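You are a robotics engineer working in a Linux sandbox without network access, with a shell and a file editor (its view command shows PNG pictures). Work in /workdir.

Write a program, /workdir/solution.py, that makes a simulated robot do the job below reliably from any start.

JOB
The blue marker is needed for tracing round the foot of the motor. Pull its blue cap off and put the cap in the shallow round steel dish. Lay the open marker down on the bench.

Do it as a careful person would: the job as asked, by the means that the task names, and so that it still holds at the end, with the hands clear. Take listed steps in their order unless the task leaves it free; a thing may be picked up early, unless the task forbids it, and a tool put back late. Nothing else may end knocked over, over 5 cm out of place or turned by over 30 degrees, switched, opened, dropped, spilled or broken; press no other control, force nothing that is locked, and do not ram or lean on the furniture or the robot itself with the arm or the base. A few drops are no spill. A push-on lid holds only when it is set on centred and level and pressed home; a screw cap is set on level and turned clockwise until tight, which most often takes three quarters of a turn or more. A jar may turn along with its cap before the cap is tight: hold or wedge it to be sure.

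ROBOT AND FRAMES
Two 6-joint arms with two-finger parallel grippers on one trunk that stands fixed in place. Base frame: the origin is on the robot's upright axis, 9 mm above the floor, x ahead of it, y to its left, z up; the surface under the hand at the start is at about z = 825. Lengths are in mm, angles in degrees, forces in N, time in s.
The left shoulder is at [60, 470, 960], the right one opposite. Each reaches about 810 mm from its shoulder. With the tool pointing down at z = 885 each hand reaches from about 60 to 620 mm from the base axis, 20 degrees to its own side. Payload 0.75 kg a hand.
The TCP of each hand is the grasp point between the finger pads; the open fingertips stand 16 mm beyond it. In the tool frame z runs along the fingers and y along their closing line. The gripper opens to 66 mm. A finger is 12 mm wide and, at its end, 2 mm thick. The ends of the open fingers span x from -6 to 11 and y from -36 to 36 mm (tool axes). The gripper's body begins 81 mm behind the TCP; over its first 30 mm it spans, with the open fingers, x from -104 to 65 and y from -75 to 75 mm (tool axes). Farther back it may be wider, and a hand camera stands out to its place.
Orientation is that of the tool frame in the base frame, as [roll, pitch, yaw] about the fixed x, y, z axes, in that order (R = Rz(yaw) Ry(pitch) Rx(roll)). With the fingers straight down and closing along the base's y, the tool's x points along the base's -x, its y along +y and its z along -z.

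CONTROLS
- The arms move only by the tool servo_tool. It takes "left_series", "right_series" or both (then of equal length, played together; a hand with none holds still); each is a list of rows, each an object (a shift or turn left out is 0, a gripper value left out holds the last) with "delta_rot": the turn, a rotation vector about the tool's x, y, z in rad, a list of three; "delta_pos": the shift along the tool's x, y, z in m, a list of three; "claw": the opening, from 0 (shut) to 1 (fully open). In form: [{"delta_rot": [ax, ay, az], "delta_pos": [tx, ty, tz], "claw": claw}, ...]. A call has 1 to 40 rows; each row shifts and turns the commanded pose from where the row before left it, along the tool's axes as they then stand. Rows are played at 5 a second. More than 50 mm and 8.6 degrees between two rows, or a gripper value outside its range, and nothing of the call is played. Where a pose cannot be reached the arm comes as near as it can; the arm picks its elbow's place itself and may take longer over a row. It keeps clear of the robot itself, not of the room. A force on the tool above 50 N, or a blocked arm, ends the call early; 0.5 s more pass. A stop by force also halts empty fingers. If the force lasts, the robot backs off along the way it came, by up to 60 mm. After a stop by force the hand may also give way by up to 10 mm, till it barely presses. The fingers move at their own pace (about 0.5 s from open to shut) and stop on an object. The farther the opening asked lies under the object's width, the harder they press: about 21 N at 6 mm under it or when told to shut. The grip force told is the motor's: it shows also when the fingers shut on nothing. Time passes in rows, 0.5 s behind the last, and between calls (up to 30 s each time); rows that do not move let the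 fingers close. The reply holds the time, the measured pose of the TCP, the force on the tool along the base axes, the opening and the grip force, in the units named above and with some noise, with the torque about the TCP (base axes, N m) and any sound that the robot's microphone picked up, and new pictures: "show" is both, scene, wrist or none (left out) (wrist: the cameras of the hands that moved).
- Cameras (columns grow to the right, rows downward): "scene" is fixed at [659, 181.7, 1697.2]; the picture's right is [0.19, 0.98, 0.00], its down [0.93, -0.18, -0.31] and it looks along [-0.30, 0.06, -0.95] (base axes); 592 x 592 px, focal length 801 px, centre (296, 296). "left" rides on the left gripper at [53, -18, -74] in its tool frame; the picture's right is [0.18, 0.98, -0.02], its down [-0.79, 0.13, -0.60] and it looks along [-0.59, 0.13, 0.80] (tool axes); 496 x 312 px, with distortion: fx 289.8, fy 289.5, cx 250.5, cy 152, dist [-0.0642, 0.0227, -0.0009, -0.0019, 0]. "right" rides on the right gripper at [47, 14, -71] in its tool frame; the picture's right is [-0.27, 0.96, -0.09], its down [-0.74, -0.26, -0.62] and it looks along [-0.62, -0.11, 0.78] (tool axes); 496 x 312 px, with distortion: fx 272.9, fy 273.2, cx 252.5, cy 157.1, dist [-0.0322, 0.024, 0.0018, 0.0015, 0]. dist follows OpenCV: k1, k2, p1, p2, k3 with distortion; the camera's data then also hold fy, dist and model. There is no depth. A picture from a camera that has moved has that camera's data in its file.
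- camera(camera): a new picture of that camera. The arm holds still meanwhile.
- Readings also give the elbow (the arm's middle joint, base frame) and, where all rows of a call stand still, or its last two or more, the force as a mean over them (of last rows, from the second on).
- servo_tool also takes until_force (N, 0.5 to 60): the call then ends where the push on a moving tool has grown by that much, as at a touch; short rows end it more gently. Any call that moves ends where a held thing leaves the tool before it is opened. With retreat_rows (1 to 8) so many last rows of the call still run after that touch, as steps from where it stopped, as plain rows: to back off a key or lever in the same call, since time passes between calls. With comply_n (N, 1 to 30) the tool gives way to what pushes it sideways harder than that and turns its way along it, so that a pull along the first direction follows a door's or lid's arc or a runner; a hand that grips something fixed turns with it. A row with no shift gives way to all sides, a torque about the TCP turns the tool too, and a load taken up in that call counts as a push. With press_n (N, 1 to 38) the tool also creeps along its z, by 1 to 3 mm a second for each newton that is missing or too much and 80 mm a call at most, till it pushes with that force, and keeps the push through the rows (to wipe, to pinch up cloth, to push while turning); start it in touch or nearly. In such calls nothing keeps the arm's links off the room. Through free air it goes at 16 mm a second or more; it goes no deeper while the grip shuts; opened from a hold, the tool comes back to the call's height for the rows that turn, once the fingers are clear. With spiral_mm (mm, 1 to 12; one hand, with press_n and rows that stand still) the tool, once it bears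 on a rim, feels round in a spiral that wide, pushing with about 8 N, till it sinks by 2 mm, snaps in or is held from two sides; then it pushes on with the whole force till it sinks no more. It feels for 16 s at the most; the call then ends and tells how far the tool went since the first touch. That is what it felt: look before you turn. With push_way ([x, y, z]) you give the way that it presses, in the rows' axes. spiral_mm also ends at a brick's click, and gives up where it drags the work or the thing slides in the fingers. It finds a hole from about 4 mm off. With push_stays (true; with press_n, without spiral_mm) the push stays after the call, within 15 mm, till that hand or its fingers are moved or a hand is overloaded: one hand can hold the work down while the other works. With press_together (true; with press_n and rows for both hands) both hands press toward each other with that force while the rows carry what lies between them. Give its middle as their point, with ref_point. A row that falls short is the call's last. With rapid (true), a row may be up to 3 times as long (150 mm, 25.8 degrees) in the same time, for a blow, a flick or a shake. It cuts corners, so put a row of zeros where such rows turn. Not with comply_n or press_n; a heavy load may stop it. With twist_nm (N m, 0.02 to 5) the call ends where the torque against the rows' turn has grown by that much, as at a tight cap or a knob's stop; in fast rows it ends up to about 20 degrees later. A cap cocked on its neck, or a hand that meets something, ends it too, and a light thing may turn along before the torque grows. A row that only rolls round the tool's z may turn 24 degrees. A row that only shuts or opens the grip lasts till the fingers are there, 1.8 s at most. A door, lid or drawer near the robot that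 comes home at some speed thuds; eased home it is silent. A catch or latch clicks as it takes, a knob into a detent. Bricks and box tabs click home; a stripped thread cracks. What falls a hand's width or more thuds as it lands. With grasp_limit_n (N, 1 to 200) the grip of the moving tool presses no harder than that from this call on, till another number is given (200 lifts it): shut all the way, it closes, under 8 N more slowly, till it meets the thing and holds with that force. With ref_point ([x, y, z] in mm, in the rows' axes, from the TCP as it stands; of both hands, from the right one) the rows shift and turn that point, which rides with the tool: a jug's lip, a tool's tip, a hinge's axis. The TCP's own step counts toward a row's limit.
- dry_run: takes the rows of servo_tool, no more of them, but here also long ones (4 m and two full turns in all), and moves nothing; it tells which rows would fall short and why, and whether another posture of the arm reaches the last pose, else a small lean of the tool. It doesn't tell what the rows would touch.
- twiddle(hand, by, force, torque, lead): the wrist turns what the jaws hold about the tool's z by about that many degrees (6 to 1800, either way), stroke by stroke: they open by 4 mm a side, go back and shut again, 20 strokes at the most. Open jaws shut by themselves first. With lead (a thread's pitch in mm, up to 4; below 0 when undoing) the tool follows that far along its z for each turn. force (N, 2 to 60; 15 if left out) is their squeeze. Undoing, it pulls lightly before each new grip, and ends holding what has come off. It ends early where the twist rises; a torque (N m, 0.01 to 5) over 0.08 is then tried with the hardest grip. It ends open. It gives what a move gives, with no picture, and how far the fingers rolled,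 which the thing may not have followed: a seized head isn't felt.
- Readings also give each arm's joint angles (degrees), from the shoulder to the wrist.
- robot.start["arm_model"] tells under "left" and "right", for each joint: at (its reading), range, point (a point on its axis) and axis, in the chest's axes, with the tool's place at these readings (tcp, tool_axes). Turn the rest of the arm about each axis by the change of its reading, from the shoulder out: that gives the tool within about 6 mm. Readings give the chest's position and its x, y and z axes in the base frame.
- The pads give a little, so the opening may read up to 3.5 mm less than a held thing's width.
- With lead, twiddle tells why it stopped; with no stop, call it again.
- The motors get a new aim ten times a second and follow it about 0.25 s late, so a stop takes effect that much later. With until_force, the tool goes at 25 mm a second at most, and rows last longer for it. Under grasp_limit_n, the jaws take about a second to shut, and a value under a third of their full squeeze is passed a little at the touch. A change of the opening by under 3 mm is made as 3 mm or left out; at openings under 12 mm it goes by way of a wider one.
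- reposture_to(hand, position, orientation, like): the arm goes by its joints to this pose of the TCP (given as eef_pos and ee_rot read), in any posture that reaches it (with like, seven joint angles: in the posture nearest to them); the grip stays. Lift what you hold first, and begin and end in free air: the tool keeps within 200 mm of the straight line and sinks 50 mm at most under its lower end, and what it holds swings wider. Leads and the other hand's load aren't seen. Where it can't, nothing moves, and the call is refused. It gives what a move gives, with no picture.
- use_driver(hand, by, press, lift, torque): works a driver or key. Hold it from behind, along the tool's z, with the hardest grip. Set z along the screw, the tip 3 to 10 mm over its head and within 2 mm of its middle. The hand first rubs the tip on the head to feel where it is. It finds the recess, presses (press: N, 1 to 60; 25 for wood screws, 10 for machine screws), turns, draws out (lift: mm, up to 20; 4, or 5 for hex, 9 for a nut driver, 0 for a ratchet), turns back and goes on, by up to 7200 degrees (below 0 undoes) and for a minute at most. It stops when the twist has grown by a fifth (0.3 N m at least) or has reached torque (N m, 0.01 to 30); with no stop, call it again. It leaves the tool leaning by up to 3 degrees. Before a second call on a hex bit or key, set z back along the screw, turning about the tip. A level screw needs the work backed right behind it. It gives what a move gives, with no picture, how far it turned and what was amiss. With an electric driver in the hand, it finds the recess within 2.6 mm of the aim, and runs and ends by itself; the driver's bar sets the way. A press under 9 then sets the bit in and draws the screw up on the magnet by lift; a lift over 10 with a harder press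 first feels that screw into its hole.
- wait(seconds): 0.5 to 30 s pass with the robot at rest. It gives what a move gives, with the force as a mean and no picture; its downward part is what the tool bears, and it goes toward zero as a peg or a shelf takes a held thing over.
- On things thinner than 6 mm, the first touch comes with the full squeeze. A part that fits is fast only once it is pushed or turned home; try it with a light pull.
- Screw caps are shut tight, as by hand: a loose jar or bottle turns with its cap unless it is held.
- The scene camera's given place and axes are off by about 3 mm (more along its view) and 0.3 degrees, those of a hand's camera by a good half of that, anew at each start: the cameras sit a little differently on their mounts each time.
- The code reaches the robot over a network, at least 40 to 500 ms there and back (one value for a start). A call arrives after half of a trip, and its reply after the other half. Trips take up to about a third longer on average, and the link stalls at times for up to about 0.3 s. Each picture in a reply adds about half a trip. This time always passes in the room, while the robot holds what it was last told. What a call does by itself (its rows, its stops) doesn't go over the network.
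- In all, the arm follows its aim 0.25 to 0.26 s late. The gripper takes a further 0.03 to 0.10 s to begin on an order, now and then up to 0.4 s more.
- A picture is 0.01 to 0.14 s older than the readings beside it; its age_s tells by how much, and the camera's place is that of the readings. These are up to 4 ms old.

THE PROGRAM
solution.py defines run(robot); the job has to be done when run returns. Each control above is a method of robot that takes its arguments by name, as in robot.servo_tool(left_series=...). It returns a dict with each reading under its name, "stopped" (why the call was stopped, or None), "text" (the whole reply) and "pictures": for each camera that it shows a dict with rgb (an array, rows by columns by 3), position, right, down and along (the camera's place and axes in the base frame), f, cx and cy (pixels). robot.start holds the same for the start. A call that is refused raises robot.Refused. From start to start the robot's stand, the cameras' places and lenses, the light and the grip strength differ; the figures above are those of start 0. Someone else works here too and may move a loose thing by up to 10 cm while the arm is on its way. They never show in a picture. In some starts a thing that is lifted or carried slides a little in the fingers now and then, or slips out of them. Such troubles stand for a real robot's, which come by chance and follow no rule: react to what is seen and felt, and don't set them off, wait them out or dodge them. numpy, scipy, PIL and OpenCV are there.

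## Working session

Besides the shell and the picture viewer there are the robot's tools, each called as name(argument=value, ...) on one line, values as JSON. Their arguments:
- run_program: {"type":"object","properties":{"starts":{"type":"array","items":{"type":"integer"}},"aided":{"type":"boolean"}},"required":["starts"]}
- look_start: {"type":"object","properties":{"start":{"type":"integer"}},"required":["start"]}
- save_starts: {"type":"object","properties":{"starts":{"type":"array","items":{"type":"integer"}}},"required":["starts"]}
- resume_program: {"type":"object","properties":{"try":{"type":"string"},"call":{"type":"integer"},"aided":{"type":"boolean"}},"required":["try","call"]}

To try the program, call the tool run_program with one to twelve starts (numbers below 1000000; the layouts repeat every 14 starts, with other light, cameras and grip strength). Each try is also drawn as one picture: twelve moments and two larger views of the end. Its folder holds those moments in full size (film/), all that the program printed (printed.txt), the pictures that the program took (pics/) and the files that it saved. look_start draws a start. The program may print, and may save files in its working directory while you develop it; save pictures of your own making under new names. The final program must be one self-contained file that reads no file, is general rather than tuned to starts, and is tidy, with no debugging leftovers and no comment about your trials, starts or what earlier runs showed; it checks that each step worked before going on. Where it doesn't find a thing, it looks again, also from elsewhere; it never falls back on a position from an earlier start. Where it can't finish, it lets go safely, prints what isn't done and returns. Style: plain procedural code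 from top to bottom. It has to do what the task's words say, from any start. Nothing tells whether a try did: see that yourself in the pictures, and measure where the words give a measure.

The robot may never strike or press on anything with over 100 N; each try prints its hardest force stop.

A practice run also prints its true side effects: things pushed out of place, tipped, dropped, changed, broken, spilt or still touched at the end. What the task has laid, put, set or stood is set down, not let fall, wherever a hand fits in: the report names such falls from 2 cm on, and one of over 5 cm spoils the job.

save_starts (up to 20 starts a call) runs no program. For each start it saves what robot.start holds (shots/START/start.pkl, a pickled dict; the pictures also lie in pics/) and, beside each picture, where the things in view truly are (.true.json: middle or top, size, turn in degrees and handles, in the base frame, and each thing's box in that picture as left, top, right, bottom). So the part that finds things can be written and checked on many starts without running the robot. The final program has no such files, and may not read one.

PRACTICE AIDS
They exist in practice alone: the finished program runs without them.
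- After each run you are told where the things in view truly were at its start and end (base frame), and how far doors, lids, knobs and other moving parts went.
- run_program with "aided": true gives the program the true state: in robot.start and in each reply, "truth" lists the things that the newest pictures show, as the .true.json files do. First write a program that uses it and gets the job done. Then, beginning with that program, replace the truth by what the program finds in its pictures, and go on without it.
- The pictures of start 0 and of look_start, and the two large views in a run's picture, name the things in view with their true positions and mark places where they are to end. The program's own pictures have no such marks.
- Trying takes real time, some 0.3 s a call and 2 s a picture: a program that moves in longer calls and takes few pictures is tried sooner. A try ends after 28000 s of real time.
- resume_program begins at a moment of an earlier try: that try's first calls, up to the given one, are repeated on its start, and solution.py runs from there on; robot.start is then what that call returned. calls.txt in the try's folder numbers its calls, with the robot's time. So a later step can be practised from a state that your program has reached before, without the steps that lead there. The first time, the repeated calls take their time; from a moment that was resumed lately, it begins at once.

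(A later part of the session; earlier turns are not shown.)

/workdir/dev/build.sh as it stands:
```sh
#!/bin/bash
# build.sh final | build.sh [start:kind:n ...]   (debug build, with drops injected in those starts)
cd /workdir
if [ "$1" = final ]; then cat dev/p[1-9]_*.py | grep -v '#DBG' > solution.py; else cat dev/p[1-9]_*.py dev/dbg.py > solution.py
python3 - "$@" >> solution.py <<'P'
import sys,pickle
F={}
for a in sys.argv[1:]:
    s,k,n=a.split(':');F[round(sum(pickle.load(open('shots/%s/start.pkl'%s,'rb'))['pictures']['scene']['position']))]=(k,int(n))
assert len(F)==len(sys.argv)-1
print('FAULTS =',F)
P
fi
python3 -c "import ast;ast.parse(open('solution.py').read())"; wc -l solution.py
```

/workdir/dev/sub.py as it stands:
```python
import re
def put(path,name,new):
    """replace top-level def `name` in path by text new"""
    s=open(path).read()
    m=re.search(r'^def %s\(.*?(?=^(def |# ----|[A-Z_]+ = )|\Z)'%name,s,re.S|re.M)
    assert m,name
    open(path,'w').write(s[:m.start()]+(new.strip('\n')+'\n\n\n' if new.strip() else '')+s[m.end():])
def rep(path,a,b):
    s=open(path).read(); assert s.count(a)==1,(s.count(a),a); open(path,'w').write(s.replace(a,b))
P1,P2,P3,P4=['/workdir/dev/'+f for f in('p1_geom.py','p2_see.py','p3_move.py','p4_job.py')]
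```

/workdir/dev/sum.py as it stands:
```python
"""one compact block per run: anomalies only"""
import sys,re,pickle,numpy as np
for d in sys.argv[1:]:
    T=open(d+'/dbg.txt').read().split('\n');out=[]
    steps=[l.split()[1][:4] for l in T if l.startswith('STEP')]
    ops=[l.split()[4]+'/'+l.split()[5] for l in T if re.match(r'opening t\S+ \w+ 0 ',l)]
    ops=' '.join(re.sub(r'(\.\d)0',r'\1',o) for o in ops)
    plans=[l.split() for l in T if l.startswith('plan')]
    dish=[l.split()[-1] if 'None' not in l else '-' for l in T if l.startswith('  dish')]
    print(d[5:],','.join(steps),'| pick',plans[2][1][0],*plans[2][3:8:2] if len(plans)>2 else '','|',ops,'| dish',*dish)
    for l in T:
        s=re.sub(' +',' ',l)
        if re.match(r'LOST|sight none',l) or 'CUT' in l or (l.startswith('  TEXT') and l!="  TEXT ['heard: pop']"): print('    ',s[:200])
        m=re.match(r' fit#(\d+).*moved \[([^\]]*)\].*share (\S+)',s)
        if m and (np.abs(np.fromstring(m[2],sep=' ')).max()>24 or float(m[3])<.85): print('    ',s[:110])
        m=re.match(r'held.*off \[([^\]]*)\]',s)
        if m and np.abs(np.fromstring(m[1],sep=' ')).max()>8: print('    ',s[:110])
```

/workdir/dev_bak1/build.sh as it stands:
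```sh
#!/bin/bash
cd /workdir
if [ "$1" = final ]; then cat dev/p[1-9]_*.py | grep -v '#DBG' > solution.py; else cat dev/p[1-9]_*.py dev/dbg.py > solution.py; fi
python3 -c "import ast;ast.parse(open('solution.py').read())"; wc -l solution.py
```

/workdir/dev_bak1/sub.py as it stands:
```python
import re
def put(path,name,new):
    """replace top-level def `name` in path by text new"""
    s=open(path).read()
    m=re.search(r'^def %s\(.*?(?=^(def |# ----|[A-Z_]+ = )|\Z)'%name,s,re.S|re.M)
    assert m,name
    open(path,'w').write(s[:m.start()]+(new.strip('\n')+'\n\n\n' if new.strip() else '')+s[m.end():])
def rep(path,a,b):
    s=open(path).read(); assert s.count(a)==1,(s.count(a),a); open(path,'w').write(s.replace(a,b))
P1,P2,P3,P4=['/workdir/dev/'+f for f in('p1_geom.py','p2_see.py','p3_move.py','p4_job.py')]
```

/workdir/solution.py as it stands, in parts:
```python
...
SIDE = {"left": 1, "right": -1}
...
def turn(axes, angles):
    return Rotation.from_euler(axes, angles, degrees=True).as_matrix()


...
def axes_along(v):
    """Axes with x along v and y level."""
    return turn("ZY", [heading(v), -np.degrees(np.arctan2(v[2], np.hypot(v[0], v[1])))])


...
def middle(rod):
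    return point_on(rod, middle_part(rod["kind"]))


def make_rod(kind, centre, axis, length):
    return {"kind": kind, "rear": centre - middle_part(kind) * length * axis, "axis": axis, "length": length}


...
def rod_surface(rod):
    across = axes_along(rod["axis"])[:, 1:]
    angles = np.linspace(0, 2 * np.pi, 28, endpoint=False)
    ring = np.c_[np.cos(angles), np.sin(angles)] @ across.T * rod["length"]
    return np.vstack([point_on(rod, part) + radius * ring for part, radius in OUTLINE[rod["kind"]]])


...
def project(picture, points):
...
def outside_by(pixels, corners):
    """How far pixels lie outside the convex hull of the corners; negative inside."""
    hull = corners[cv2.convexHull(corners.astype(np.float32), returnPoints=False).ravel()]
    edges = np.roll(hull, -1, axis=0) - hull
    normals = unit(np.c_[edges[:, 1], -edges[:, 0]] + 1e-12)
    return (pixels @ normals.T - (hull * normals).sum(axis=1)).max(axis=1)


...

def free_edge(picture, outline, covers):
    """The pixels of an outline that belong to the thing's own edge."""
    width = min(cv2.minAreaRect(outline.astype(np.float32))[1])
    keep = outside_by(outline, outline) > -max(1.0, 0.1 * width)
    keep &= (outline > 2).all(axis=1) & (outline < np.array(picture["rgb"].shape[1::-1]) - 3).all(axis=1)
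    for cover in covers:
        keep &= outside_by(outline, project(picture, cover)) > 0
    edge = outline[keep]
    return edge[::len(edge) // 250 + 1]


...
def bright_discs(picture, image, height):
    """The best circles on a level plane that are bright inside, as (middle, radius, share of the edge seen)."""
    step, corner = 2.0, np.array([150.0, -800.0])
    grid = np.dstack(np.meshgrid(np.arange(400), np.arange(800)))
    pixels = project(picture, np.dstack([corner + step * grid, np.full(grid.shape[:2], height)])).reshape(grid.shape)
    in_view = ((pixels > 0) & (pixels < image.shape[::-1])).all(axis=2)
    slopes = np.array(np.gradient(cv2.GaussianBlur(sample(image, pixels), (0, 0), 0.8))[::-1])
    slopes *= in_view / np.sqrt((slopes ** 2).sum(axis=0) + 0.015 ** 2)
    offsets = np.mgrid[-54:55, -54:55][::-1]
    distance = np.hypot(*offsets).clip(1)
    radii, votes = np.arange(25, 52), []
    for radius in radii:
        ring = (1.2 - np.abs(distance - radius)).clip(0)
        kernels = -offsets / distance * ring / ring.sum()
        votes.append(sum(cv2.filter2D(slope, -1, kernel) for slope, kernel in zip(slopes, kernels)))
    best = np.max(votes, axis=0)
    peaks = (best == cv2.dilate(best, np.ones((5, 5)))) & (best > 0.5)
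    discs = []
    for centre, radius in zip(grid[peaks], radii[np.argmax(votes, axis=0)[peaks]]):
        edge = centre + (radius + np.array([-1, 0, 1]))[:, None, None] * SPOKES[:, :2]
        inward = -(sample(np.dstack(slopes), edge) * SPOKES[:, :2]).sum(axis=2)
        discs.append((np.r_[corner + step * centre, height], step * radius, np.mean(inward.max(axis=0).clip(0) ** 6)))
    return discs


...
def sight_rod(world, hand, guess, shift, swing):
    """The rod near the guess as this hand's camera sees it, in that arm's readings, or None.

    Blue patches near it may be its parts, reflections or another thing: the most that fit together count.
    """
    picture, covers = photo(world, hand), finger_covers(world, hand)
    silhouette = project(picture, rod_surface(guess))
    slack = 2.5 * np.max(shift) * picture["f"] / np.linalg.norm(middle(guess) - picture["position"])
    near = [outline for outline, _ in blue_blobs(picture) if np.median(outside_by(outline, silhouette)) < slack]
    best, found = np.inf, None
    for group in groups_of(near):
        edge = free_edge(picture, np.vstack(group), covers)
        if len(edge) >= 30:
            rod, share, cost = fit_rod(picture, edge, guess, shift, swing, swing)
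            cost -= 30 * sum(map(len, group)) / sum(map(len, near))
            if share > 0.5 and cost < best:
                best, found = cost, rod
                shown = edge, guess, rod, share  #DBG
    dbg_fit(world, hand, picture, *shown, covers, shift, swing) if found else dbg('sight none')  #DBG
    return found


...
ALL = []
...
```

run_program(starts=[200,201,202,203,204,205,206,207,208,209,210,211])

```text
start 200: the program ran to its end; ended at 154 s after 87 calls; force stops 0; side effects: none; picture: runs/019_start200/film.png
truly, at the start (base frame, mm): blue marker middle [754.0, 368.0, 900.0], turned 102.0 degrees; steel parts dish middle [528.0, 384.0, 932.0], turned -71.0 degrees
truly, at the end (base frame, mm): blue marker middle [760.0, 374.0, 900.0], turned 92.0 degrees; marker cap middle [523.0, 383.0, 933.0], turned 77.0 degrees; steel parts dish middle [529.0, 384.0, 932.0], turned -71.0 degrees
truly, parts that move: pliers handle turns from 0 (shut) to 32 (open) degrees: 0 at the start, 0 to 0 on the way, 0 at the end; drill battery release key turns from 0 (shut) to 12 (open) degrees: -0 at the start, -0 to -0 on the way, -0 at the end; drill chuck turns from 0 (shut) to 1440 (open) degrees: 1172.4 at the start, 1172.4 to 1172.4 on the way, 1172.4 at the end; vice jaw slides from 0 (shut) to 84 (open) mm: -0 at the start, -0 to -0 on the way, -0 at the end; vice screw bar turns from 0 (shut) to 200 (open) degrees: 0 at the start, 0 to 0 on the way, 0 at the end; spray button slides from 0 (shut) to 3 (open) mm: -0 at the start, -0 to -0 on the way, -0 at the end
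Done.

start 201: the program ran to its end; ended at 142 s after 85 calls; force stops 0; side effects: none; picture: runs/019_start201/film.png
truly, at the start (base frame, mm): blue marker middle [624.0, -44.0, 791.0], turned 95.0 degrees; steel parts dish middle [427.0, -36.0, 819.0], turned -107.0 degrees; measuring jug middle [590.0, -324.0, 848.0], turned 164.0 degrees; pliers handle middle [613.0, 3.0, 790.0], turned to 0.0 degrees (shut 0.0, open 32.0); yellow pliers middle [619.0, 28.0, 790.0], turned -156.0 degrees; marker cap middle [672.0, -40.0, 791.0], turned 95.0 degrees; spray can cap middle [726.0, 21.0, 893.0], turned -166.0 degrees; spray button middle [726.0, 21.0, 898.0], slid to -0.0 (shut 0.0, open 3.0); thin drill bit middle [626.0, 208.0, 802.0], turned 84.0 degrees
truly, at the end (base frame, mm): blue marker middle [624.0, -40.0, 791.0], turned 102.0 degrees; measuring jug middle [590.0, -324.0, 848.0], turned 164.0 degrees; marker cap middle [427.0, -45.0, 821.0], turned 138.0 degrees; wide-head screw middle [619.0, 242.0, 804.0], turned 137.0 degrees; steel parts dish middle [425.0, -31.0, 819.0], turned -107.0 degrees; thin drill bit middle [626.0, 208.0, 802.0], turned 84.0 degrees
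truly, parts that move: pliers handle turns from 0 (shut) to 32 (open) degrees: 0 at the start, 0 to 0 on the way, 0 at the end; spray button slides from 0 (shut) to 3 (open) mm: -0 at the start, -0 to -0 on the way, -0 at the end; drill trigger slides from 0 (shut) to 8 (open) mm: -0 at the start, -0 to -0 on the way, -0 at the end; drill battery release key turns from 0 (shut) to 12 (open) degrees: -0 at the start, -0 to -0 on the way, -0 at the end; drill torque collar turns from 0 (shut) to 300 (open) degrees: 120 at the start, 120 to 120 on the way, 120 at the end
Done.

start 202: the program ran to its end; ended at 149 s after 86 calls; force stops 0; side effects: none; picture: runs/019_start202/film.png
truly, at the start (base frame, mm): blue marker middle [635.0, 132.0, 902.0], turned 104.0 degrees; steel parts dish middle [411.0, 131.0, 936.0], turned -84.0 degrees; yellow pliers middle [616.0, 210.0, 901.0], turned -147.0 degrees; pliers handle middle [615.0, 182.0, 901.0], turned to 0.0 degrees (shut 0.0, open 32.0); thin drill bit middle [593.0, 411.0, 914.0], turned 93.0 degrees; spray can cap middle [714.0, 209.0, 1016.0], turned -166.0 degrees; spray button middle [714.0, 209.0, 1022.0], slid to -0.0 (shut 0.0, open 3.0); wide-head screw middle [579.0, 447.0, 916.0], turned 146.0 degrees; marker cap middle [688.0, 144.0, 902.0], turned 104.0 degrees; measuring jug middle [671.0, -168.0, 970.0], turned 170.0 degrees; cutting oil can middle [714.0, 209.0, 953.0], turned -166.0 degrees
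truly, at the end (base frame, mm): blue marker middle [637.0, 129.0, 902.0], turned 102.0 degrees; marker cap middle [399.0, 145.0, 937.0], turned 44.0 degrees; steel parts dish middle [412.0, 129.0, 936.0], turned -84.0 degrees; wide-head screw middle [579.0, 447.0, 916.0], turned 146.0 degrees; thin drill bit middle [593.0, 411.0, 914.0], turned 93.0 degrees; short screw middle [581.0, 559.0, 916.0], turned -44.0 degrees; slim screw middle [653.0, 463.0, 915.0], turned -161.0 degrees; yellow pliers middle [616.0, 210.0, 901.0], turned -147.0 degrees
truly, parts that move: pliers handle turns from 0 (shut) to 32 (open) degrees: 0 at the start, 0 to 0 on the way, 0 at the end; spray button slides from 0 (shut) to 3 (open) mm: -0 at the start, -0 to -0 on the way, -0 at the end; drill torque collar turns from 0 (shut) to 300 (open) degrees: 120 at the start, 120 to 120 on the way, 120 at the end; drill chuck turns from 0 (shut) to 1440 (open) degrees: 1172.4 at the start, 1172.4 to 1172.4 on the way, 1172.4 at the end
Done.

start 203: the program ran to its end; ended at 149 s after 86 calls; force stops 0; side effects: none; picture: runs/019_start203/film.png
truly, at the start (base frame, mm): blue marker middle [607.0, -36.0, 803.0], turned 104.0 degrees; steel parts dish middle [410.0, -65.0, 832.0], turned -91.0 degrees; thin drill bit middle [567.0, 212.0, 814.0], turned 94.0 degrees; wide-head screw middle [554.0, 244.0, 815.0], turned 146.0 degrees; yellow pliers middle [590.0, 34.0, 802.0], turned -146.0 degrees; measuring jug middle [627.0, -373.0, 865.0], turned 163.0 degrees; pliers handle middle [588.0, 8.0, 802.0], turned to 0.0 degrees (shut 0.0, open 32.0); slim screw middle [620.0, 259.0, 814.0], turned -160.0 degrees; spray can cap middle [705.0,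 52.0, 904.0], turned -151.0 degrees; spray button middle [705.0, 52.0, 910.0], slid to -0.0 (shut 0.0, open 3.0); marker cap middle [654.0, -24.0, 803.0], turned 104.0 degrees; drill battery middle [703.0, 159.0, 847.0], turned -139.0 degrees; cutting oil can middle [705.0, 52.0, 848.0], turned -151.0 degrees; grey motor lead middle [667.0, 357.0, 918.0]
truly, at the end (base frame, mm): blue marker middle [609.0, -29.0, 803.0], turned 106.0 degrees; wide-head screw middle [554.0, 244.0, 815.0], turned 146.0 degrees; measuring jug middle [627.0, -373.0, 865.0], turned 163.0 degrees; thin drill bit middle [567.0, 212.0, 814.0], turned 94.0 degrees; marker cap middle [404.0, -62.0, 833.0], turned 142.0 degrees; steel parts dish middle [411.0, -63.0, 832.0], turned -91.0 degrees; slim screw middle [620.0, 259.0, 814.0], turned -160.0 degrees
truly, parts that move: pliers handle turns from 0 (shut) to 32 (open) degrees: 0 at the start, 0 to 0 on the way, 0 at the end; spray button slides from 0 (shut) to 3 (open) mm: -0 at the start, -0 to -0 on the way, -0 at the end; drill battery release key turns from 0 (shut) to 12 (open) degrees: -0 at the start, -0 to -0 on the way, -0 at the end; drill trigger slides from 0 (shut) to 7 (open) mm: -0 at the start, -0 to -0 on the way, -0 at the end; motor fan turns from 0 (shut) to 360 (open) degrees: -0 at the start, -0 to -0 on the way, -0 at the end; drill torque collar turns from 0 (shut) to 300 (open) degrees: 120 at the start, 120 to 120 on the way, 120 at the end
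Done.

start 204: the program ran to its end; ended at 139 s after 83 calls; force stops 0; side effects: none; picture: runs/019_start204/film.png
truly, at the start (base frame, mm): blue marker middle [600.0, -6.0, 801.0], turned 98.0 degrees; steel parts dish middle [399.0, 21.0, 829.0], turned -93.0 degrees; yellow pliers middle [590.0, 65.0, 800.0], turned -152.0 degrees; thin drill bit middle [585.0, 244.0, 811.0], turned 88.0 degrees; pliers handle middle [586.0, 40.0, 800.0], turned to 0.0 degrees (shut 0.0, open 32.0); wide-head screw middle [576.0, 277.0, 813.0], turned 141.0 degrees; measuring jug middle [596.0, -253.0, 858.0], turned 165.0 degrees; spray can cap middle [713.0, 52.0, 902.0], turned 131.0 degrees; spray button middle [713.0, 52.0, 907.0], slid to -0.0 (shut 0.0, open 3.0); slim screw middle [642.0, 285.0, 812.0], turned -166.0 degrees; marker cap middle [647.0, 1.0, 801.0], turned 98.0 degrees; drill battery middle [715.0, 177.0, 845.0], turned -145.0 degrees; cutting oil can middle [713.0, 52.0, 846.0], turned 131.0 degrees
truly, at the end (base frame, mm): blue marker middle [611.0, -22.0, 801.0], turned 89.0 degrees; measuring jug middle [596.0, -253.0, 858.0], turned 165.0 degrees; thin drill bit middle [585.0, 244.0, 811.0], turned 88.0 degrees; marker cap middle [393.0, 33.0, 830.0], turned 30.0 degrees; steel parts dish middle [398.0, 21.0, 829.0], turned -93.0 degrees
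truly, parts that move: pliers handle turns from 0 (shut) to 32 (open) degrees: 0 at the start, 0 to 0 on the way, -0 at the end; spray button slides from 0 (shut) to 3 (open) mm: -0 at the start, -0 to -0 on the way, -0 at the end; drill trigger slides from 0 (shut) to 7 (open) mm: -0 at the start, -0 to -0 on the way, -0 at the end; drill direction switch slides from -4 (shut) to 4 (open) mm: 3.7 at the start, 3.7 to 3.7 on the way, 3.7 at the end; drill torque collar turns from 0 (shut) to 300 (open) degrees: 120 at the start, 120 to 120 on the way, 120 at the end; drill chuck turns from 0 (shut) to 1440 (open) degrees: 1172.4 at the start, 1172.4 to 1172.4 on the way, 1172.4 at the end
Done.

start 205: the program ran to its end; ended at 150 s after 83 calls; force stops 0; side effects: none; picture: runs/019_start205/film.png
truly, at the start (base frame, mm): blue marker middle [752.0, -392.0, 896.0], turned 100.0 degrees; steel parts dish middle [539.0, -397.0, 928.0], turned -101.0 degrees; motor cord middle [737.0, 412.0, 915.0]; pliers handle middle [734.0, -340.0, 894.0], turned to 0.0 degrees (shut 0.0, open 32.0); yellow pliers middle [738.0, -313.0, 894.0], turned -150.0 degrees; motor plug middle [707.0, 743.0, 925.0], turned -81.0 degrees
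truly, at the end (base frame, mm): blue marker middle [761.0, -389.0, 895.0], turned 100.0 degrees; marker cap middle [527.0, -400.0, 930.0], turned 103.0 degrees; steel parts dish middle [538.0, -395.0, 928.0], turned -101.0 degrees
truly, parts that move: pliers handle turns from 0 (shut) to 32 (open) degrees: 0 at the start, 0 to 0 on the way, 0 at the end; spray button slides from 0 (shut) to 3 (open) mm: -0 at the start, -0 to -0 on the way, -0 at the end; drill trigger slides from 0 (shut) to 8 (open) mm: -0 at the start, -0 to -0 on the way, -0 at the end; drill torque collar turns from 0 (shut) to 300 (open) degrees: 120 at the start, 120 to 120 on the way, 120 at the end; drill chuck turns from 0 (shut) to 1440 (open) degrees: 1172.4 at the start, 1172.4 to 1172.4 on the way, 1172.4 at the end; motor fan turns from 0 (shut) to 360 (open) degrees: 0 at the start, 0 to 0 on the way, 0 at the end; black turntable top turns from 0 (shut) to 360 (open) degrees: -0 at the start, -0 to -0 on the way, -0 at the end; drill direction switch slides from -4 (shut) to 4 (open) mm: 4.2 at the start, 4.2 to 4.2 on the way, 4.2 at the end
Done.

start 206: the program ran to its end; ended at 139 s after 85 calls; force stops 0; side effects: none; picture: runs/019_start206/film.png
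truly, at the start (base frame, mm): blue marker middle [593.0, 26.0, 799.0], turned 101.0 degrees; steel parts dish middle [397.0, 12.0, 829.0], turned -74.0 degrees; measuring jug middle [613.0, -249.0, 859.0], turned 124.0 degrees; yellow pliers middle [579.0, 97.0, 798.0], turned -149.0 degrees; pliers handle middle [576.0, 71.0, 799.0], turned to 0.0 degrees (shut 0.0, open 32.0); thin drill bit middle [566.0, 279.0, 810.0], turned 91.0 degrees; wide-head screw middle [555.0, 312.0, 812.0], turned 143.0 degrees; marker cap middle [640.0, 35.0, 799.0], turned 101.0 degrees; spray can cap middle [697.0, 82.0, 902.0], turned -161.0 degrees; spray button middle [697.0, 82.0, 908.0], slid to -0.0 (shut 0.0, open 3.0); slim screw middle [622.0, 323.0, 811.0], turned -163.0 degrees; short screw middle [561.0, 412.0, 812.0], turned -46.0 degrees; cutting oil can middle [697.0, 82.0, 845.0], turned -161.0 degrees; drill battery middle [701.0, 217.0, 844.0], turned -142.0 degrees
truly, at the end (base frame, mm): blue marker middle [595.0, 16.0, 799.0], turned -84.0 degrees; short screw middle [561.0, 412.0, 812.0], turned -46.0 degrees; wide-head screw middle [555.0, 312.0, 812.0], turned 143.0 degrees; thin drill bit middle [566.0, 279.0, 810.0], turned 91.0 degrees; measuring jug middle [613.0, -249.0, 859.0], turned 124.0 degrees; slim screw middle [622.0, 323.0, 811.0], turned -163.0 degrees
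truly, parts that move: pliers handle turns from 0 (shut) to 32 (open) degrees: 0 at the start, 0 to 0 on the way, 0 at the end; spray button slides from 0 (shut) to 3 (open) mm: -0 at the start, -0 to -0 on the way, -0 at the end; drill battery release key turns from 0 (shut) to 12 (open) degrees: -0 at the start, -0 to -0 on the way, -0 at the end; drill trigger slides from 0 (shut) to 8 (open) mm: -0 at the start, -0 to -0 on the way, -0 at the end
Done.

start 207: the program ran to its end; ended at 136 s after 82 calls; force stops 0; side effects: none; picture: runs/019_start207/film.png
truly, at the start (base frame, mm): blue marker middle [635.0, 185.0, 911.0], turned 99.0 degrees; steel parts dish middle [407.0, 202.0, 943.0], turned -104.0 degrees; yellow pliers middle [622.0, 266.0, 910.0], turned -151.0 degrees; pliers handle middle [618.0, 237.0, 910.0], turned to 0.0 degrees (shut 0.0, open 32.0); thin drill bit middle [614.0, 470.0, 924.0], turned 89.0 degrees; spray can cap middle [729.0, 259.0, 1027.0], turned -156.0 degrees; spray button middle [729.0, 259.0, 1033.0], slid to -0.0 (shut 0.0, open 3.0); wide-head screw middle [602.0, 508.0, 926.0], turned 141.0 degrees; marker cap middle [688.0, 194.0, 912.0], turned 99.0 degrees
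truly, at the end (base frame, mm): blue marker middle [641.0, 179.0, 911.0], turned 95.0 degrees; marker cap middle [408.0, 204.0, 945.0], turned 51.0 degrees; steel parts dish middle [407.0, 202.0, 943.0], turned -104.0 degrees; yellow pliers middle [622.0, 266.0, 910.0], turned -151.0 degrees; pliers handle middle [618.0, 237.0, 910.0], turned to 0.0 degrees (shut 0.0, open 32.0)
truly, parts that move: pliers handle turns from 0 (shut) to 32 (open) degrees: 0 at the start, 0 to 0 on the way, 0 at the end; spray button slides from 0 (shut) to 3 (open) mm: -0 at the start, -0 to -0 on the way, -0 at the end; drill battery release key turns from 0 (shut) to 12 (open) degrees: -0 at the start, -0 to -0 on the way, -0 at the end; drill torque collar turns from 0 (shut) to 300 (open) degrees: 120 at the start, 120 to 120 on the way, 120 at the end; drill chuck turns from 0 (shut) to 1440 (open) degrees: 1172.4 at the start, 1172.4 to 1172.4 on the way, 1172.4 at the end; vice jaw slides from 0 (shut) to 85 (open) mm: -0 at the start, -0 to -0 on the way, -0 at the end
Done.

start 208: the program ran to its end; ended at 151 s after 84 calls; force stops 0; side effects: none; picture: runs/019_start208/film.png
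truly, at the start (base frame, mm): blue marker middle [616.0, 41.0, 790.0], turned 105.0 degrees; steel parts dish middle [423.0, 15.0, 819.0], turned -82.0 degrees; wide-head screw middle [559.0, 320.0, 803.0], turned 147.0 degrees; thin drill bit middle [572.0, 288.0, 801.0], turned 95.0 degrees; pliers handle middle [597.0, 85.0, 789.0], turned to 0.0 degrees (shut 0.0, open 32.0); yellow pliers middle [598.0, 109.0, 789.0], turned -145.0 degrees; short screw middle [558.0, 420.0, 802.0], turned -42.0 degrees; slim screw middle [625.0, 336.0, 801.0], turned -159.0 degrees; grey motor lead middle [671.0, 435.0, 905.0]; marker cap middle [663.0, 53.0, 790.0], turned 105.0 degrees; spray can cap middle [712.0, 102.0, 892.0], turned -148.0 degrees; spray button middle [712.0, 102.0, 897.0], slid to -0.0 (shut 0.0, open 3.0); drill battery middle [710.0, 237.0, 835.0], turned -138.0 degrees; blue motor lead middle [692.0, 449.0, 908.0]; measuring jug middle [729.0, -217.0, 853.0], turned 161.0 degrees; cutting oil can middle [712.0, 102.0, 835.0], turned -148.0 degrees
truly, at the end (base frame, mm): blue marker middle [626.0, 37.0, 790.0], turned 95.0 degrees; wide-head screw middle [559.0, 320.0, 803.0], turned 147.0 degrees; thin drill bit middle [572.0, 288.0, 801.0], turned 95.0 degrees; slim screw middle [625.0, 336.0, 801.0], turned -159.0 degrees; marker cap middle [419.0, 20.0, 820.0], turned 35.0 degrees
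truly, parts that move: pliers handle turns from 0 (shut) to 32 (open) degrees: 0 at the start, 0 to 0 on the way, 0 at the end; spray button slides from 0 (shut) to 3 (open) mm: -0 at the start, -0 to -0 on the way, -0 at the end; drill trigger slides from 0 (shut) to 8 (open) mm: -0 at the start, -0 to -0 on the way, -0 at the end; drill battery release key turns from 0 (shut) to 12 (open) degrees: -0 at the start, -0 to -0 on the way, -0 at the end; drill chuck turns from 0 (shut) to 1440 (open) degrees: 1172.4 at the start, 1172.4 to 1172.4 on the way, 1172.4 at the end
Done.

start 209: the program ran to its end; ended at 136 s after 84 calls; force stops 0; side effects: none; picture: runs/019_start209/film.png
truly, at the start (base frame, mm): blue marker middle [600.0, 54.0, 804.0], turned 105.0 degrees; steel parts dish middle [406.0, 20.0, 832.0], turned -80.0 degrees; thin drill bit middle [557.0, 301.0, 815.0], turned 95.0 degrees; yellow pliers middle [582.0, 123.0, 803.0], turned -145.0 degrees; wide-head screw middle [544.0, 334.0, 816.0], turned 147.0 degrees; pliers handle middle [581.0, 97.0, 803.0], turned to 0.0 degrees (shut 0.0, open 32.0); spray can cap middle [669.0, 124.0, 905.0], turned -164.0 degrees; spray button middle [669.0, 124.0, 911.0], slid to -0.0 (shut 0.0, open 3.0); measuring jug middle [659.0, -265.0, 865.0], turned 153.0 degrees; cutting oil can middle [669.0, 124.0, 849.0], turned -164.0 degrees; slim screw middle [610.0, 349.0, 815.0], turned -159.0 degrees; marker cap middle [647.0, 66.0, 804.0], turned 105.0 degrees; drill battery middle [694.0, 249.0, 848.0], turned -138.0 degrees; taped splice middle [592.0, 487.0, 855.0], turned 153.0 degrees
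truly, at the end (base frame, mm): blue marker middle [608.0, 47.0, 804.0], turned 100.0 degrees; thin drill bit middle [557.0, 301.0, 815.0], turned 95.0 degrees; marker cap middle [412.0, 23.0, 833.0], turned 37.0 degrees; measuring jug middle [659.0, -265.0, 865.0], turned 153.0 degrees
truly, parts that move: pliers handle turns from 0 (shut) to 32 (open) degrees: 0 at the start, 0 to 0 on the way, 0 at the end; spray button slides from 0 (shut) to 3 (open) mm: -0 at the start, -0 to -0 on the way, -0 at the end; drill battery release key turns from 0 (shut) to 12 (open) degrees: -0 at the start, -0 to -0 on the way, -0 at the end; drill torque collar turns from 0 (shut) to 300 (open) degrees: 120 at the start, 120 to 120 on the way, 120 at the end
Done.

start 210: the program ran to its end; ended at 168 s after 84 calls; force stops 0; side effects: none; picture: runs/019_start210/film.png
truly, at the start (base frame, mm): blue marker middle [594.0, 347.0, 815.0], turned 96.0 degrees; steel parts dish middle [385.0, 389.0, 844.0], turned -99.0 degrees; yellow pliers middle [587.0, 421.0, 814.0], turned -155.0 degrees; pliers handle middle [581.0, 394.0, 814.0], turned to 0.0 degrees (shut 0.0, open 32.0); spray can cap middle [675.0, 407.0, 920.0], turned -174.0 degrees; spray button middle [675.0, 407.0, 925.0], slid to -0.0 (shut 0.0, open 3.0); cutting oil can middle [675.0, 407.0, 861.0], turned -174.0 degrees; marker cap middle [643.0, 351.0, 815.0], turned 96.0 degrees; measuring jug middle [665.0, 30.0, 877.0], turned 154.0 degrees; drill battery middle [722.0, 531.0, 861.0], turned -148.0 degrees
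truly, at the end (base frame, mm): blue marker middle [592.0, 344.0, 815.0], turned 99.0 degrees; marker cap middle [372.0, 390.0, 845.0], turned 75.0 degrees; steel parts dish middle [385.0, 388.0, 844.0], turned -99.0 degrees; yellow pliers middle [587.0, 421.0, 814.0], turned -155.0 degrees; pliers handle middle [581.0, 394.0, 814.0], turned to 0.0 degrees (shut 0.0, open 32.0); vice screw bar middle [622.0, -344.0, 852.0], turned to 0.0 degrees (shut 0.0, open 200.0); vice jaw middle [626.0, -272.0, 875.0], slid to -0.0 (shut 0.0, open 78.0); spray can cap middle [675.0, 407.0, 920.0], turned -174.0 degrees; spray button middle [675.0, 407.0, 925.0], slid to -0.0 (shut 0.0, open 3.0); cutting oil can middle [675.0, 407.0, 861.0], turned -174.0 degrees
truly, parts that move: pliers handle turns from 0 (shut) to 32 (open) degrees: 0 at the start, 0 to 0 on the way, 0 at the end; spray button slides from 0 (shut) to 3 (open) mm: -0 at the start, -0 to -0 on the way, -0 at the end; drill torque collar turns from 0 (shut) to 300 (open) degrees: 120 at the start, 120 to 120 on the way, 120 at the end; drill chuck turns from 0 (shut) to 1440 (open) degrees: 1172.4 at the start, 1172.4 to 1172.4 on the way, 1172.4 at the end; vice jaw slides from 0 (shut) to 78 (open) mm: -0 at the start, -0 to -0 on the way, -0 at the end; vice screw bar turns from 0 (shut) to 200 (open) degrees: 0 at the start, 0 to 0 on the way, 0 at the end
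Done.

start 211: the program ran to its end; ended at 154 s after 85 calls; force stops 0; side effects: none; picture: runs/019_start211/film.png
truly, at the start (base frame, mm): blue marker middle [561.0, 17.0, 800.0], turned 97.0 degrees; steel parts dish middle [365.0, 5.0, 829.0], turned -109.0 degrees; thin drill bit middle [552.0, 267.0, 811.0], turned 87.0 degrees; wide-head screw middle [543.0, 300.0, 812.0], turned 139.0 degrees; yellow pliers middle [552.0, 88.0, 799.0], turned -153.0 degrees; spray can cap middle [638.0, 77.0, 901.0], turned -172.0 degrees; spray button middle [638.0, 77.0, 906.0], slid to -0.0 (shut 0.0, open 3.0); slim screw middle [610.0, 307.0, 811.0], turned -167.0 degrees; pliers handle middle [548.0, 63.0, 799.0], turned to 0.0 degrees (shut 0.0, open 32.0); cutting oil can middle [638.0, 77.0, 845.0], turned -172.0 degrees; drill battery middle [680.0, 197.0, 844.0], turned -146.0 degrees; grey motor lead middle [669.0, 398.0, 915.0]; measuring jug middle [570.0, -312.0, 864.0], turned 127.0 degrees; marker cap middle [608.0, 23.0, 800.0], turned 97.0 degrees; blue motor lead middle [692.0, 409.0, 918.0]; bearing bridge middle [712.0, 470.0, 943.0], turned -158.0 degrees
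truly, at the end (base frame, mm): blue marker middle [563.0, 13.0, 800.0], turned 94.0 degrees; wide-head screw middle [543.0, 300.0, 812.0], turned 139.0 degrees; measuring jug middle [570.0, -312.0, 864.0], turned 127.0 degrees; thin drill bit middle [552.0, 267.0, 811.0], turned 87.0 degrees; slim screw middle [610.0, 307.0, 811.0], turned -167.0 degrees; vice jaw middle [608.0, -577.0, 858.0], slid to -0.0 (shut 0.0, open 75.0)
truly, parts that move: spray button slides from 0 (shut) to 3 (open) mm: -0 at the start, -0 to -0 on the way, -0 at the end; pliers handle turns from 0 (shut) to 32 (open) degrees: 0 at the start, 0 to 0 on the way, 0 at the end; drill trigger slides from 0 (shut) to 7 (open) mm: -0 at the start, -0 to -0 on the way, -0 at the end; drill direction switch slides from -4 (shut) to 4 (open) mm: 3.7 at the start, 3.7 to 3.7 on the way, 3.7 at the end; drill battery release key turns from 0 (shut) to 12 (open) degrees: -0 at the start, -0 to -0 on the way, -0 at the end; drill torque collar turns from 0 (shut) to 300 (open) degrees: 120 at the start, 120 to 120 on the way, 120 at the end; vice jaw slides from 0 (shut) to 75 (open) mm: -0 at the start, -0 to -0 on the way, -0 at the end
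Done.
```

```bash
cd /workdir && python3 dev/sum.py runs/019_* | cut -c1-210; grep -h "^held\|^plan" runs/019_start206/dbg.txt | cut -c1-120
```

```text
019_start200 pull,putt,layi | pick l 40 6 8 | 15.8/6.1 15.2/26.5 13.6/26.2 14.3/25.8 15.2/26.2 | dish 0.73 0.73 0.55 0.73
019_start201 pull,putt,layi | pick r 38 9 8 | 15.7/5.0 14.5/27.3 11.6/27.1 13.6/26.8 13.6/27.1 | dish 0.87 0.87 - 0.86
019_start202 pull,putt,layi | pick l 34 3 8 | 16.6/6.3 15.6/26.2 13.7/25.6 14.5/26.0 15.4/25.9 | dish 0.96 0.95 0.78 0.93
019_start203 pull,putt,layi | pick r 36 6 4 | 14.2/6.4 13.7/24.9 11.5/25.3 12.2/25.4 13.3/25.0 | dish 0.84 0.82 - 0.83
019_start204 pull,putt,layi | pick l 38 15 8 | 14.9/5.7 13.9/33.2 13.3/33.7 13.3/33.5 13.9/33.0 | dish 0.79 0.80 0.61 0.79
019_start205 pull,putt,layi | pick r 40 0 0 | 16.1/7.0 15.5/33.1 13.2/33.2 13.9/32.8 15.3/32.9 | dish 0.87 0.87 - 0.86
019_start206 pull,putt,layi | pick l 32 12 8 | 16.3/5.7 15.2/23.2 12.9/20.7 12.9/23.3 13.7/22.9 | dish 0.88 0.88 - 0.89
019_start207 pull,putt,layi | pick l 30 0 0 | 16.3/5.4 15.6/24.1 14.1/24.0 16.3/24.1 15.6/24.1 | dish 0.92 0.93 0.69 0.93
019_start208 pull,putt,layi | pick l 40 15 12 | 15.8/6.8 14.5/32.6 12.6/33.5 13.4/33.3 14.1/33.0 | dish 0.87 0.89 - 0.89
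      fit#61 l barrel [498.6 -28. 923.9] moved [ 11.5 -24.9 -6. ] head -8.8 dip -0.9 share 0.98 tool [-50.1 -2.1 12
019_start209 pull,putt,layi | pick l 32 12 4 | 14.8/4.8 14.1/26.8 13.7/26.8 14.1/27.2 13.7/27.2 | dish 0.93 0.93 0.63 0.94
019_start210 pull,putt,layi | pick l 30 0 0 | 14.6/5.4 14.0/26.6 13.8/26.1 11.6/26.0 13.2/26.0 | dish 0.88 0.88 0.69 0.88
     held left 0.54 off [5.2 2.2 8.5] lean 31.27
      fit#32 l marker [452.8 -31.9 930.2] moved [ 5.9 -31.9 -9.7] head -3.8 dip -0.2 share 0.99 tool [-36.2 -2.7 12
      fit#58 l barrel [483.9 -36.3 935.8] moved [ 15.9 -33.1 -4. ] head -11.7 dip -0.6 share 0.97 tool [-55.6 -11.2
019_start211 pull,putt,layi | pick l 34 6 4 | 14.5/4.2 13.6/29.2 12.7/29.2 14.3/29.1 13.3/29.2 | dish 0.85 0.85 - 0.85
plan left lean 34 roll 9 skew 12 part 0.53 cost 12 room 14 over 0.0
plan left lean 34 roll 9 skew 12 part 0.53 cost 12 room 14 over 0.0
plan left lean 32 roll 12 skew 8 part 0.53 cost 13 room 13 over 0.3
plan left lean 34 roll 9 skew 12 part 0.53 cost 14 room 14 over 0.2
held left 0.55 off [4.9 4.9 5.5] lean 33.26
held right 0.12 off [-0.3 -0.5 -1.4] lean 10.43
held left 0.88 off [-0.1  0.1 -0.6] lean 10.11
plan left lean 12 roll 0 skew 0 part 0.88 cost 0 room 30 over 0.0
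held left 0.44 off [0.2 1.5 0.4] lean 30.12
plan left lean 36 roll 9 skew 0 part 0.44 cost 9 room 14 over 0.0
```

View /workdir/runs/019_start206/film.png

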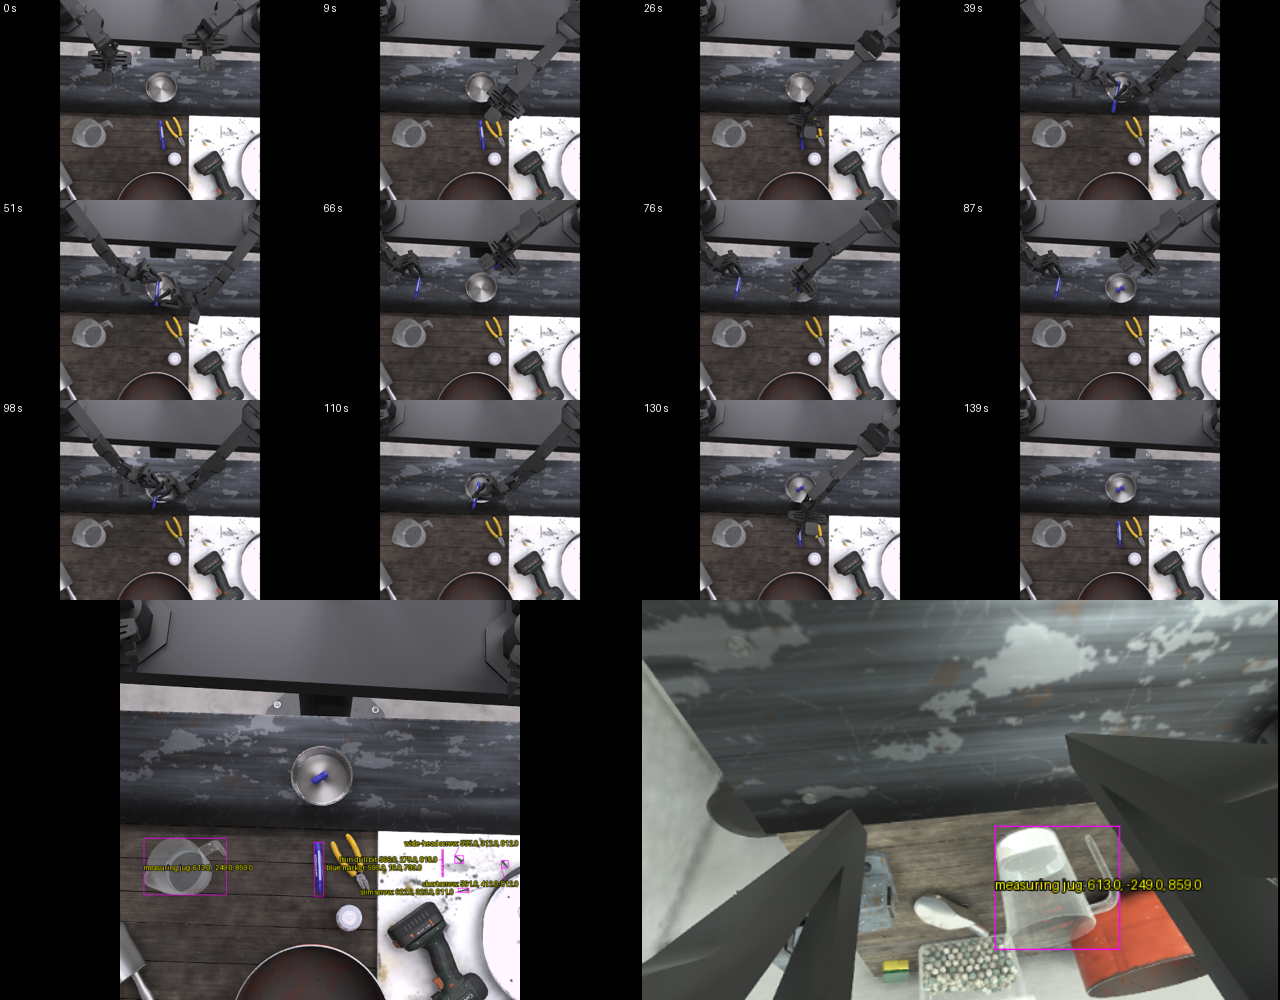

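```bash
cd /workdir && cat > dev/t_moved.py <<'E'
"""sight_rod at the hover with a guess that is far off: right, none or wrong?"""
import pickle,sys
sys.path.insert(0,'/workdir')
import solution as S
from solution import *
S.dbg_fit=lambda *a:None
from multiprocessing import Pool
def one(d):
    L=pickle.load(open(d+'/log.pkl','rb'));out=[];rng=np.random.default_rng(len(L['fits'])+int(d.split('start')[1]))
    w={'held':dict.fromkeys(SIDE)}
    for k,f in enumerate([f for f in L['fits'] if np.max(f['shift'])>0][:2]):
        S.photo=lambda w,h:f['picture'];S.finger_covers=lambda w,h:f['covers']
        for i in range(10):
            a=rng.uniform(0,360) if i%2 else rng.choice([0,180])+rng.normal()*15;r=rng.uniform(15,100);yaw=rng.normal()*15*(i%3>0)
            off=axes_along(f['rod']['axis'])@turn('z',a)[:,0]*r
            g=make_rod('marker',middle(f['rod'])+off,turn('z',yaw)@f['rod']['axis'],f['rod']['length'])
            x=S.sight_rod(w,f['hand'],g,f['shift'],f['swing'])
            e=None if x is None else (middle(x)-middle(f['rod']))@axes_along(f['rod']['axis'])
            out.append((k,d[-3:],off@axes_along(f['rod']['axis']),round(yaw),e))
    return out
R=sum(Pool(4).map(one,sys.argv[1:]),[])
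for k in (0,1):
    r=[x for x in R if x[0]==k];bad=[x for x in r if x[4] is not None and np.linalg.norm(x[4])>8]
    print(k,'none',sum(x[4] is None for x in r),'wrong',len(bad),'of',len(r))
    for b in sorted(bad,key=lambda b:-np.linalg.norm(b[4]))[::max(1,len(bad)//8)]: print('   ',*b[1:])
E
time python3 dev/t_moved.py runs/019_*
```

```text
0 none 46 wrong 58 of 120
    208 [92.6  9.3  0. ] 0 [97.7 30.7 -2. ]
    202 [13.7 83.2  0. ] -11 [11.7 61.1 14.3]
    207 [60.1 16.1 -0. ] -13 [55.9  0.  -2.9]
    208 [ 47.6 -21.2   0. ] -47 [ 49.7  -4.3 -10.4]
    209 [-67.2   1.2   0. ] 0 [-26.3   1.2  11.1]
    204 [-33.    7.2  -0. ] 0 [-19.5   0.7   2.5]
    211 [ 28.2 -21.2   0. ] -17 [15.8 -0.3 -3. ]
    202 [-33.    7.2  -0. ] 0 [-12.4  -0.2   2. ]
    204 [-14.1 -22.5   0. ] 0 [-8.3  0.3  1.1]
1 none 73 wrong 43 of 120
    205 [-86.2  -8.4  -0. ] 0 [-89.2  -4.1  -4.3]
    210 [ 70.  -10.9   0. ] -27 [ 68.9 -13.   -2. ]
    210 [ 41.8 -18.1  -0. ] -37 [ 40.5 -20.1  -2.4]
    202 [-56.5  -9.2  -0. ] 4 [-40.4  -1.1   2.1]
    208 [36.1 -4.8 -0. ] -11 [32.8 -0.3 -1.5]
    201 [-32.5  -9.2   0. ] 0 [-21.3   0.3   2.2]
    203 [-30.2 -10.5   0. ] -2 [-18.   -0.1  -0.2]
    211 [21.8  6.   0. ] 0 [16.1  0.2 -2.9]
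    207 [-18.1   3.7  -0. ] 0 [-11.2   0.1   0.2]
real	0m17.742s
user	0m31.030s
sys	0m1.544s
```

```bash
cd /workdir/dev && python3 - <<'E'
from sub import *
put(P2,'free_edge','''def in_view(picture, pixels, covers):
    """Which pixels lie within the picture and beside the covering bodies."""
    free = (pixels > 2).all(axis=1) & (pixels < np.array(picture["rgb"].shape[1::-1]) - 3).all(axis=1)
    for cover in covers:
        free &= outside_by(pixels, project(picture, cover)) > 0
    return free


def free_edge(picture, outline, covers):
    """The pixels of an outline that belong to the thing's own edge."""
    width = min(cv2.minAreaRect(outline.astype(np.float32))[1])
    edge = outline[(outside_by(outline, outline) > -max(1.0, 0.1 * width)) & in_view(picture, outline, covers)]
    return edge[::len(edge) // 250 + 1]


def ends_miss_by(picture, outline, rod, covers):
    """Over what length of a rod's axis the picture shows blue where the rod is not, or the other way round."""
    spine = project(picture, middle(rod) + np.arange(-160, 161)[:, None] * rod["axis"])
    blue, expected = (outside_by(spine, corners) < 0 for corners in (outline, project(picture, rod_surface(rod))))
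    return np.sum((blue != expected) & in_view(picture, spine, covers))
''')
rep(P2,'''    in_view = ((pixels > 0) & (pixels < image.shape[::-1])).all(axis=2)
''','''    shown = ((pixels > 0) & (pixels < image.shape[::-1])).all(axis=2)
''')
rep(P2,'slopes *= in_view /','slopes *= shown /')
rep(P3,'''            if share > 0.5 and cost < best:
''','''            ALL.append((share, ends_miss_by(picture, np.vstack(group), rod, covers), cost))  #DBG
            if share > 0.5 and cost < best:
''')
E
cd .. && bash dev/build.sh && cat > /tmp/a.py <<'E'
import pickle,sys
sys.path.insert(0,'/workdir')
import solution as S
from solution import *
S.dbg_fit=lambda *a:None
from multiprocessing import Pool
def one(d):
    L=pickle.load(open(d+'/log.pkl','rb'));out=[];rng=np.random.default_rng(int(d.split('start')[1]))
    for k,f in enumerate([f for f in L['fits'] if np.max(f['shift'])>0]):
        S.photo=lambda w,h:f['picture'];S.finger_covers=lambda w,h:f['covers'];S.ALL.clear()
        x=S.sight_rod(None,f['hand'],f['guess'],f['shift'],f['swing'])
        a=min([a for a in S.ALL if a[0]>.5],key=lambda a:a[2])
        out.append((k if k<3 else 'cap' if f['rod']['kind']=='cap' else 'air',d[5:],f['n'],a[0],a[1],0))
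        for i in range(6*(k<3)):
            a=rng.uniform(0,360) if i%2 else rng.choice([0,180])+rng.normal()*15;r=rng.uniform(15,100);yaw=rng.normal()*15*(i%3>0)
            off=axes_along(f['rod']['axis'])@turn('z',a)[:,0]*r
            g=make_rod('marker',middle(f['rod'])+off,turn('z',yaw)@f['rod']['axis'],f['rod']['length']);S.ALL.clear()
            x=S.sight_rod(None,f['hand'],g,f['shift'],f['swing'])
            if x:
                a=min([a for a in S.ALL if a[0]>.5],key=lambda a:a[2])
                out.append(('m%d'%k,d[5:],f['n'],a[0],a[1],np.linalg.norm(middle(x)-middle(f['rod']))))
    return out
R=sum(Pool(4).map(one,sys.argv[1:]),[])
pickle.dump(R,open('/tmp/R.pkl','wb'))
np.set_printoptions(precision=2)
for k in (0,1,2,'cap','air'):
    r=[x for x in R if x[0]==k];print(k,len(r),'share',np.sort([x[3] for x in r])[:5],'miss',np.sort([x[4] for x in r])[-6:])
for sh,ms in ((.5,8),(.7,8),(.7,6),(.8,6)):
    print(sh,ms,np.sort([x[5] for x in R if str(x[0])[0]=='m' and x[3]>sh and x[4]<=ms])[-12:].round())
E
python3 /tmp/a.py runs/01[3459]_*
```

```text
1049 solution.py
0 29 share [1. 1. 1. 1. 1.] miss [1 2 2 2 3 3]
1 29 share [0.96 0.99 1.   1.   1.  ] miss [3 3 3 3 3 5]
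2 29 share [0.97 0.98 0.98 0.98 0.98] miss [5 6 6 6 6 7]
cap 29 share [0.97 0.98 0.99 1.   1.  ] miss [2 2 2 2 2 2]
air 271 share [0.85 0.87 0.88 0.9  0.9 ] miss [23 24 24 24 25 72]
0.5 8 [37. 40. 42. 44. 47. 50. 50. 51. 51. 62. 88. 90.]
0.7 8 [32. 32. 32. 34. 36. 37. 47. 51. 51. 62. 88. 90.]
0.7 6 [31. 31. 32. 34. 36. 37. 47. 51. 51. 62. 88. 90.]
0.8 6 [26. 26. 28. 28. 29. 30. 30. 31. 36. 51. 88. 90.]
```

```bash
cd /workdir && cat > /tmp/b.py <<'E'
import pickle,numpy as np
np.set_printoptions(precision=1,suppress=True,linewidth=200)
R=pickle.load(open('/tmp/R.pkl','rb'))
for k in (0,1,2,'cap','air'):
    r=[x for x in R if x[0]==k];print(k,'cost',np.sort([x[6]+30 for x in r])[-6:])
for sh,ms,c in ((.5,10,20),(.5,10,12),(.85,10,99),(.9,10,99),(.85,10,12),(.85,99,12)):
  for k in ('m0','m1','m2'):
    print(sh,ms,c,k,np.sort([x[5] for x in R if x[0]==k and x[3]>sh and x[4]<=ms and x[6]+30<c])[-8:].round())
E
sed -i 's/a\[0\],a\[1\],0))/a[0],a[1],0,a[2]))/; s/middle(f\[.rod.\]))))$/middle(f["rod"])),a[2]))/' /tmp/a.py; python3 /tmp/a.py runs/01[3459]_* >/dev/null; python3 /tmp/b.py
```

```text
0 cost [5.1 5.5 5.5 6.6 7.5 8.6]
1 cost [5.1 5.2 6.1 6.5 6.7 7.5]
2 cost [5.9 6.4 6.6 7.  7.4 8.3]
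cap cost [3.1 3.2 3.4 4.6 4.7 7.7]
air cost [15.3 15.8 15.9 16.2 17.5 19.2]
0.5 10 20 m0 [16. 16. 16. 17. 18. 22. 23. 90.]
0.5 10 20 m1 [16. 16. 17. 18. 20. 20. 22. 29.]
0.5 10 20 m2 [18. 19. 21. 22. 22. 23. 25. 26.]
0.5 10 12 m0 [11. 11. 11. 11. 11. 12. 15. 16.]
0.5 10 12 m1 [ 8. 13. 13. 14. 15. 20.]
0.5 10 12 m2 [ 9. 13. 13. 18. 19. 21. 26.]
0.85 10 99 m0 [24. 25. 26. 26. 29. 36. 88. 90.]
0.85 10 99 m1 [28. 28. 29. 30. 31. 32. 32. 35.]
0.85 10 99 m2 [22. 23. 23. 24. 25. 26. 31. 33.]
0.9 10 99 m0 [22. 23. 24. 25. 26. 36. 88. 90.]
0.9 10 99 m1 [23. 26. 28. 29. 30. 31. 32. 35.]
0.9 10 99 m2 [21. 22. 22. 22. 23. 24. 25. 26.]
0.85 10 12 m0 [11. 11. 11. 11. 11. 12. 15. 16.]
0.85 10 12 m1 [ 8. 13. 13. 14. 15. 20.]
0.85 10 12 m2 [ 9. 13. 13. 18. 19. 21. 26.]
0.85 99 12 m0 [11. 11. 11. 11. 11. 12. 15. 16.]
0.85 99 12 m1 [ 8. 13. 13. 14. 15. 20. 60.]
0.85 99 12 m2 [18. 19. 21. 26. 29. 36. 52. 58.]
```

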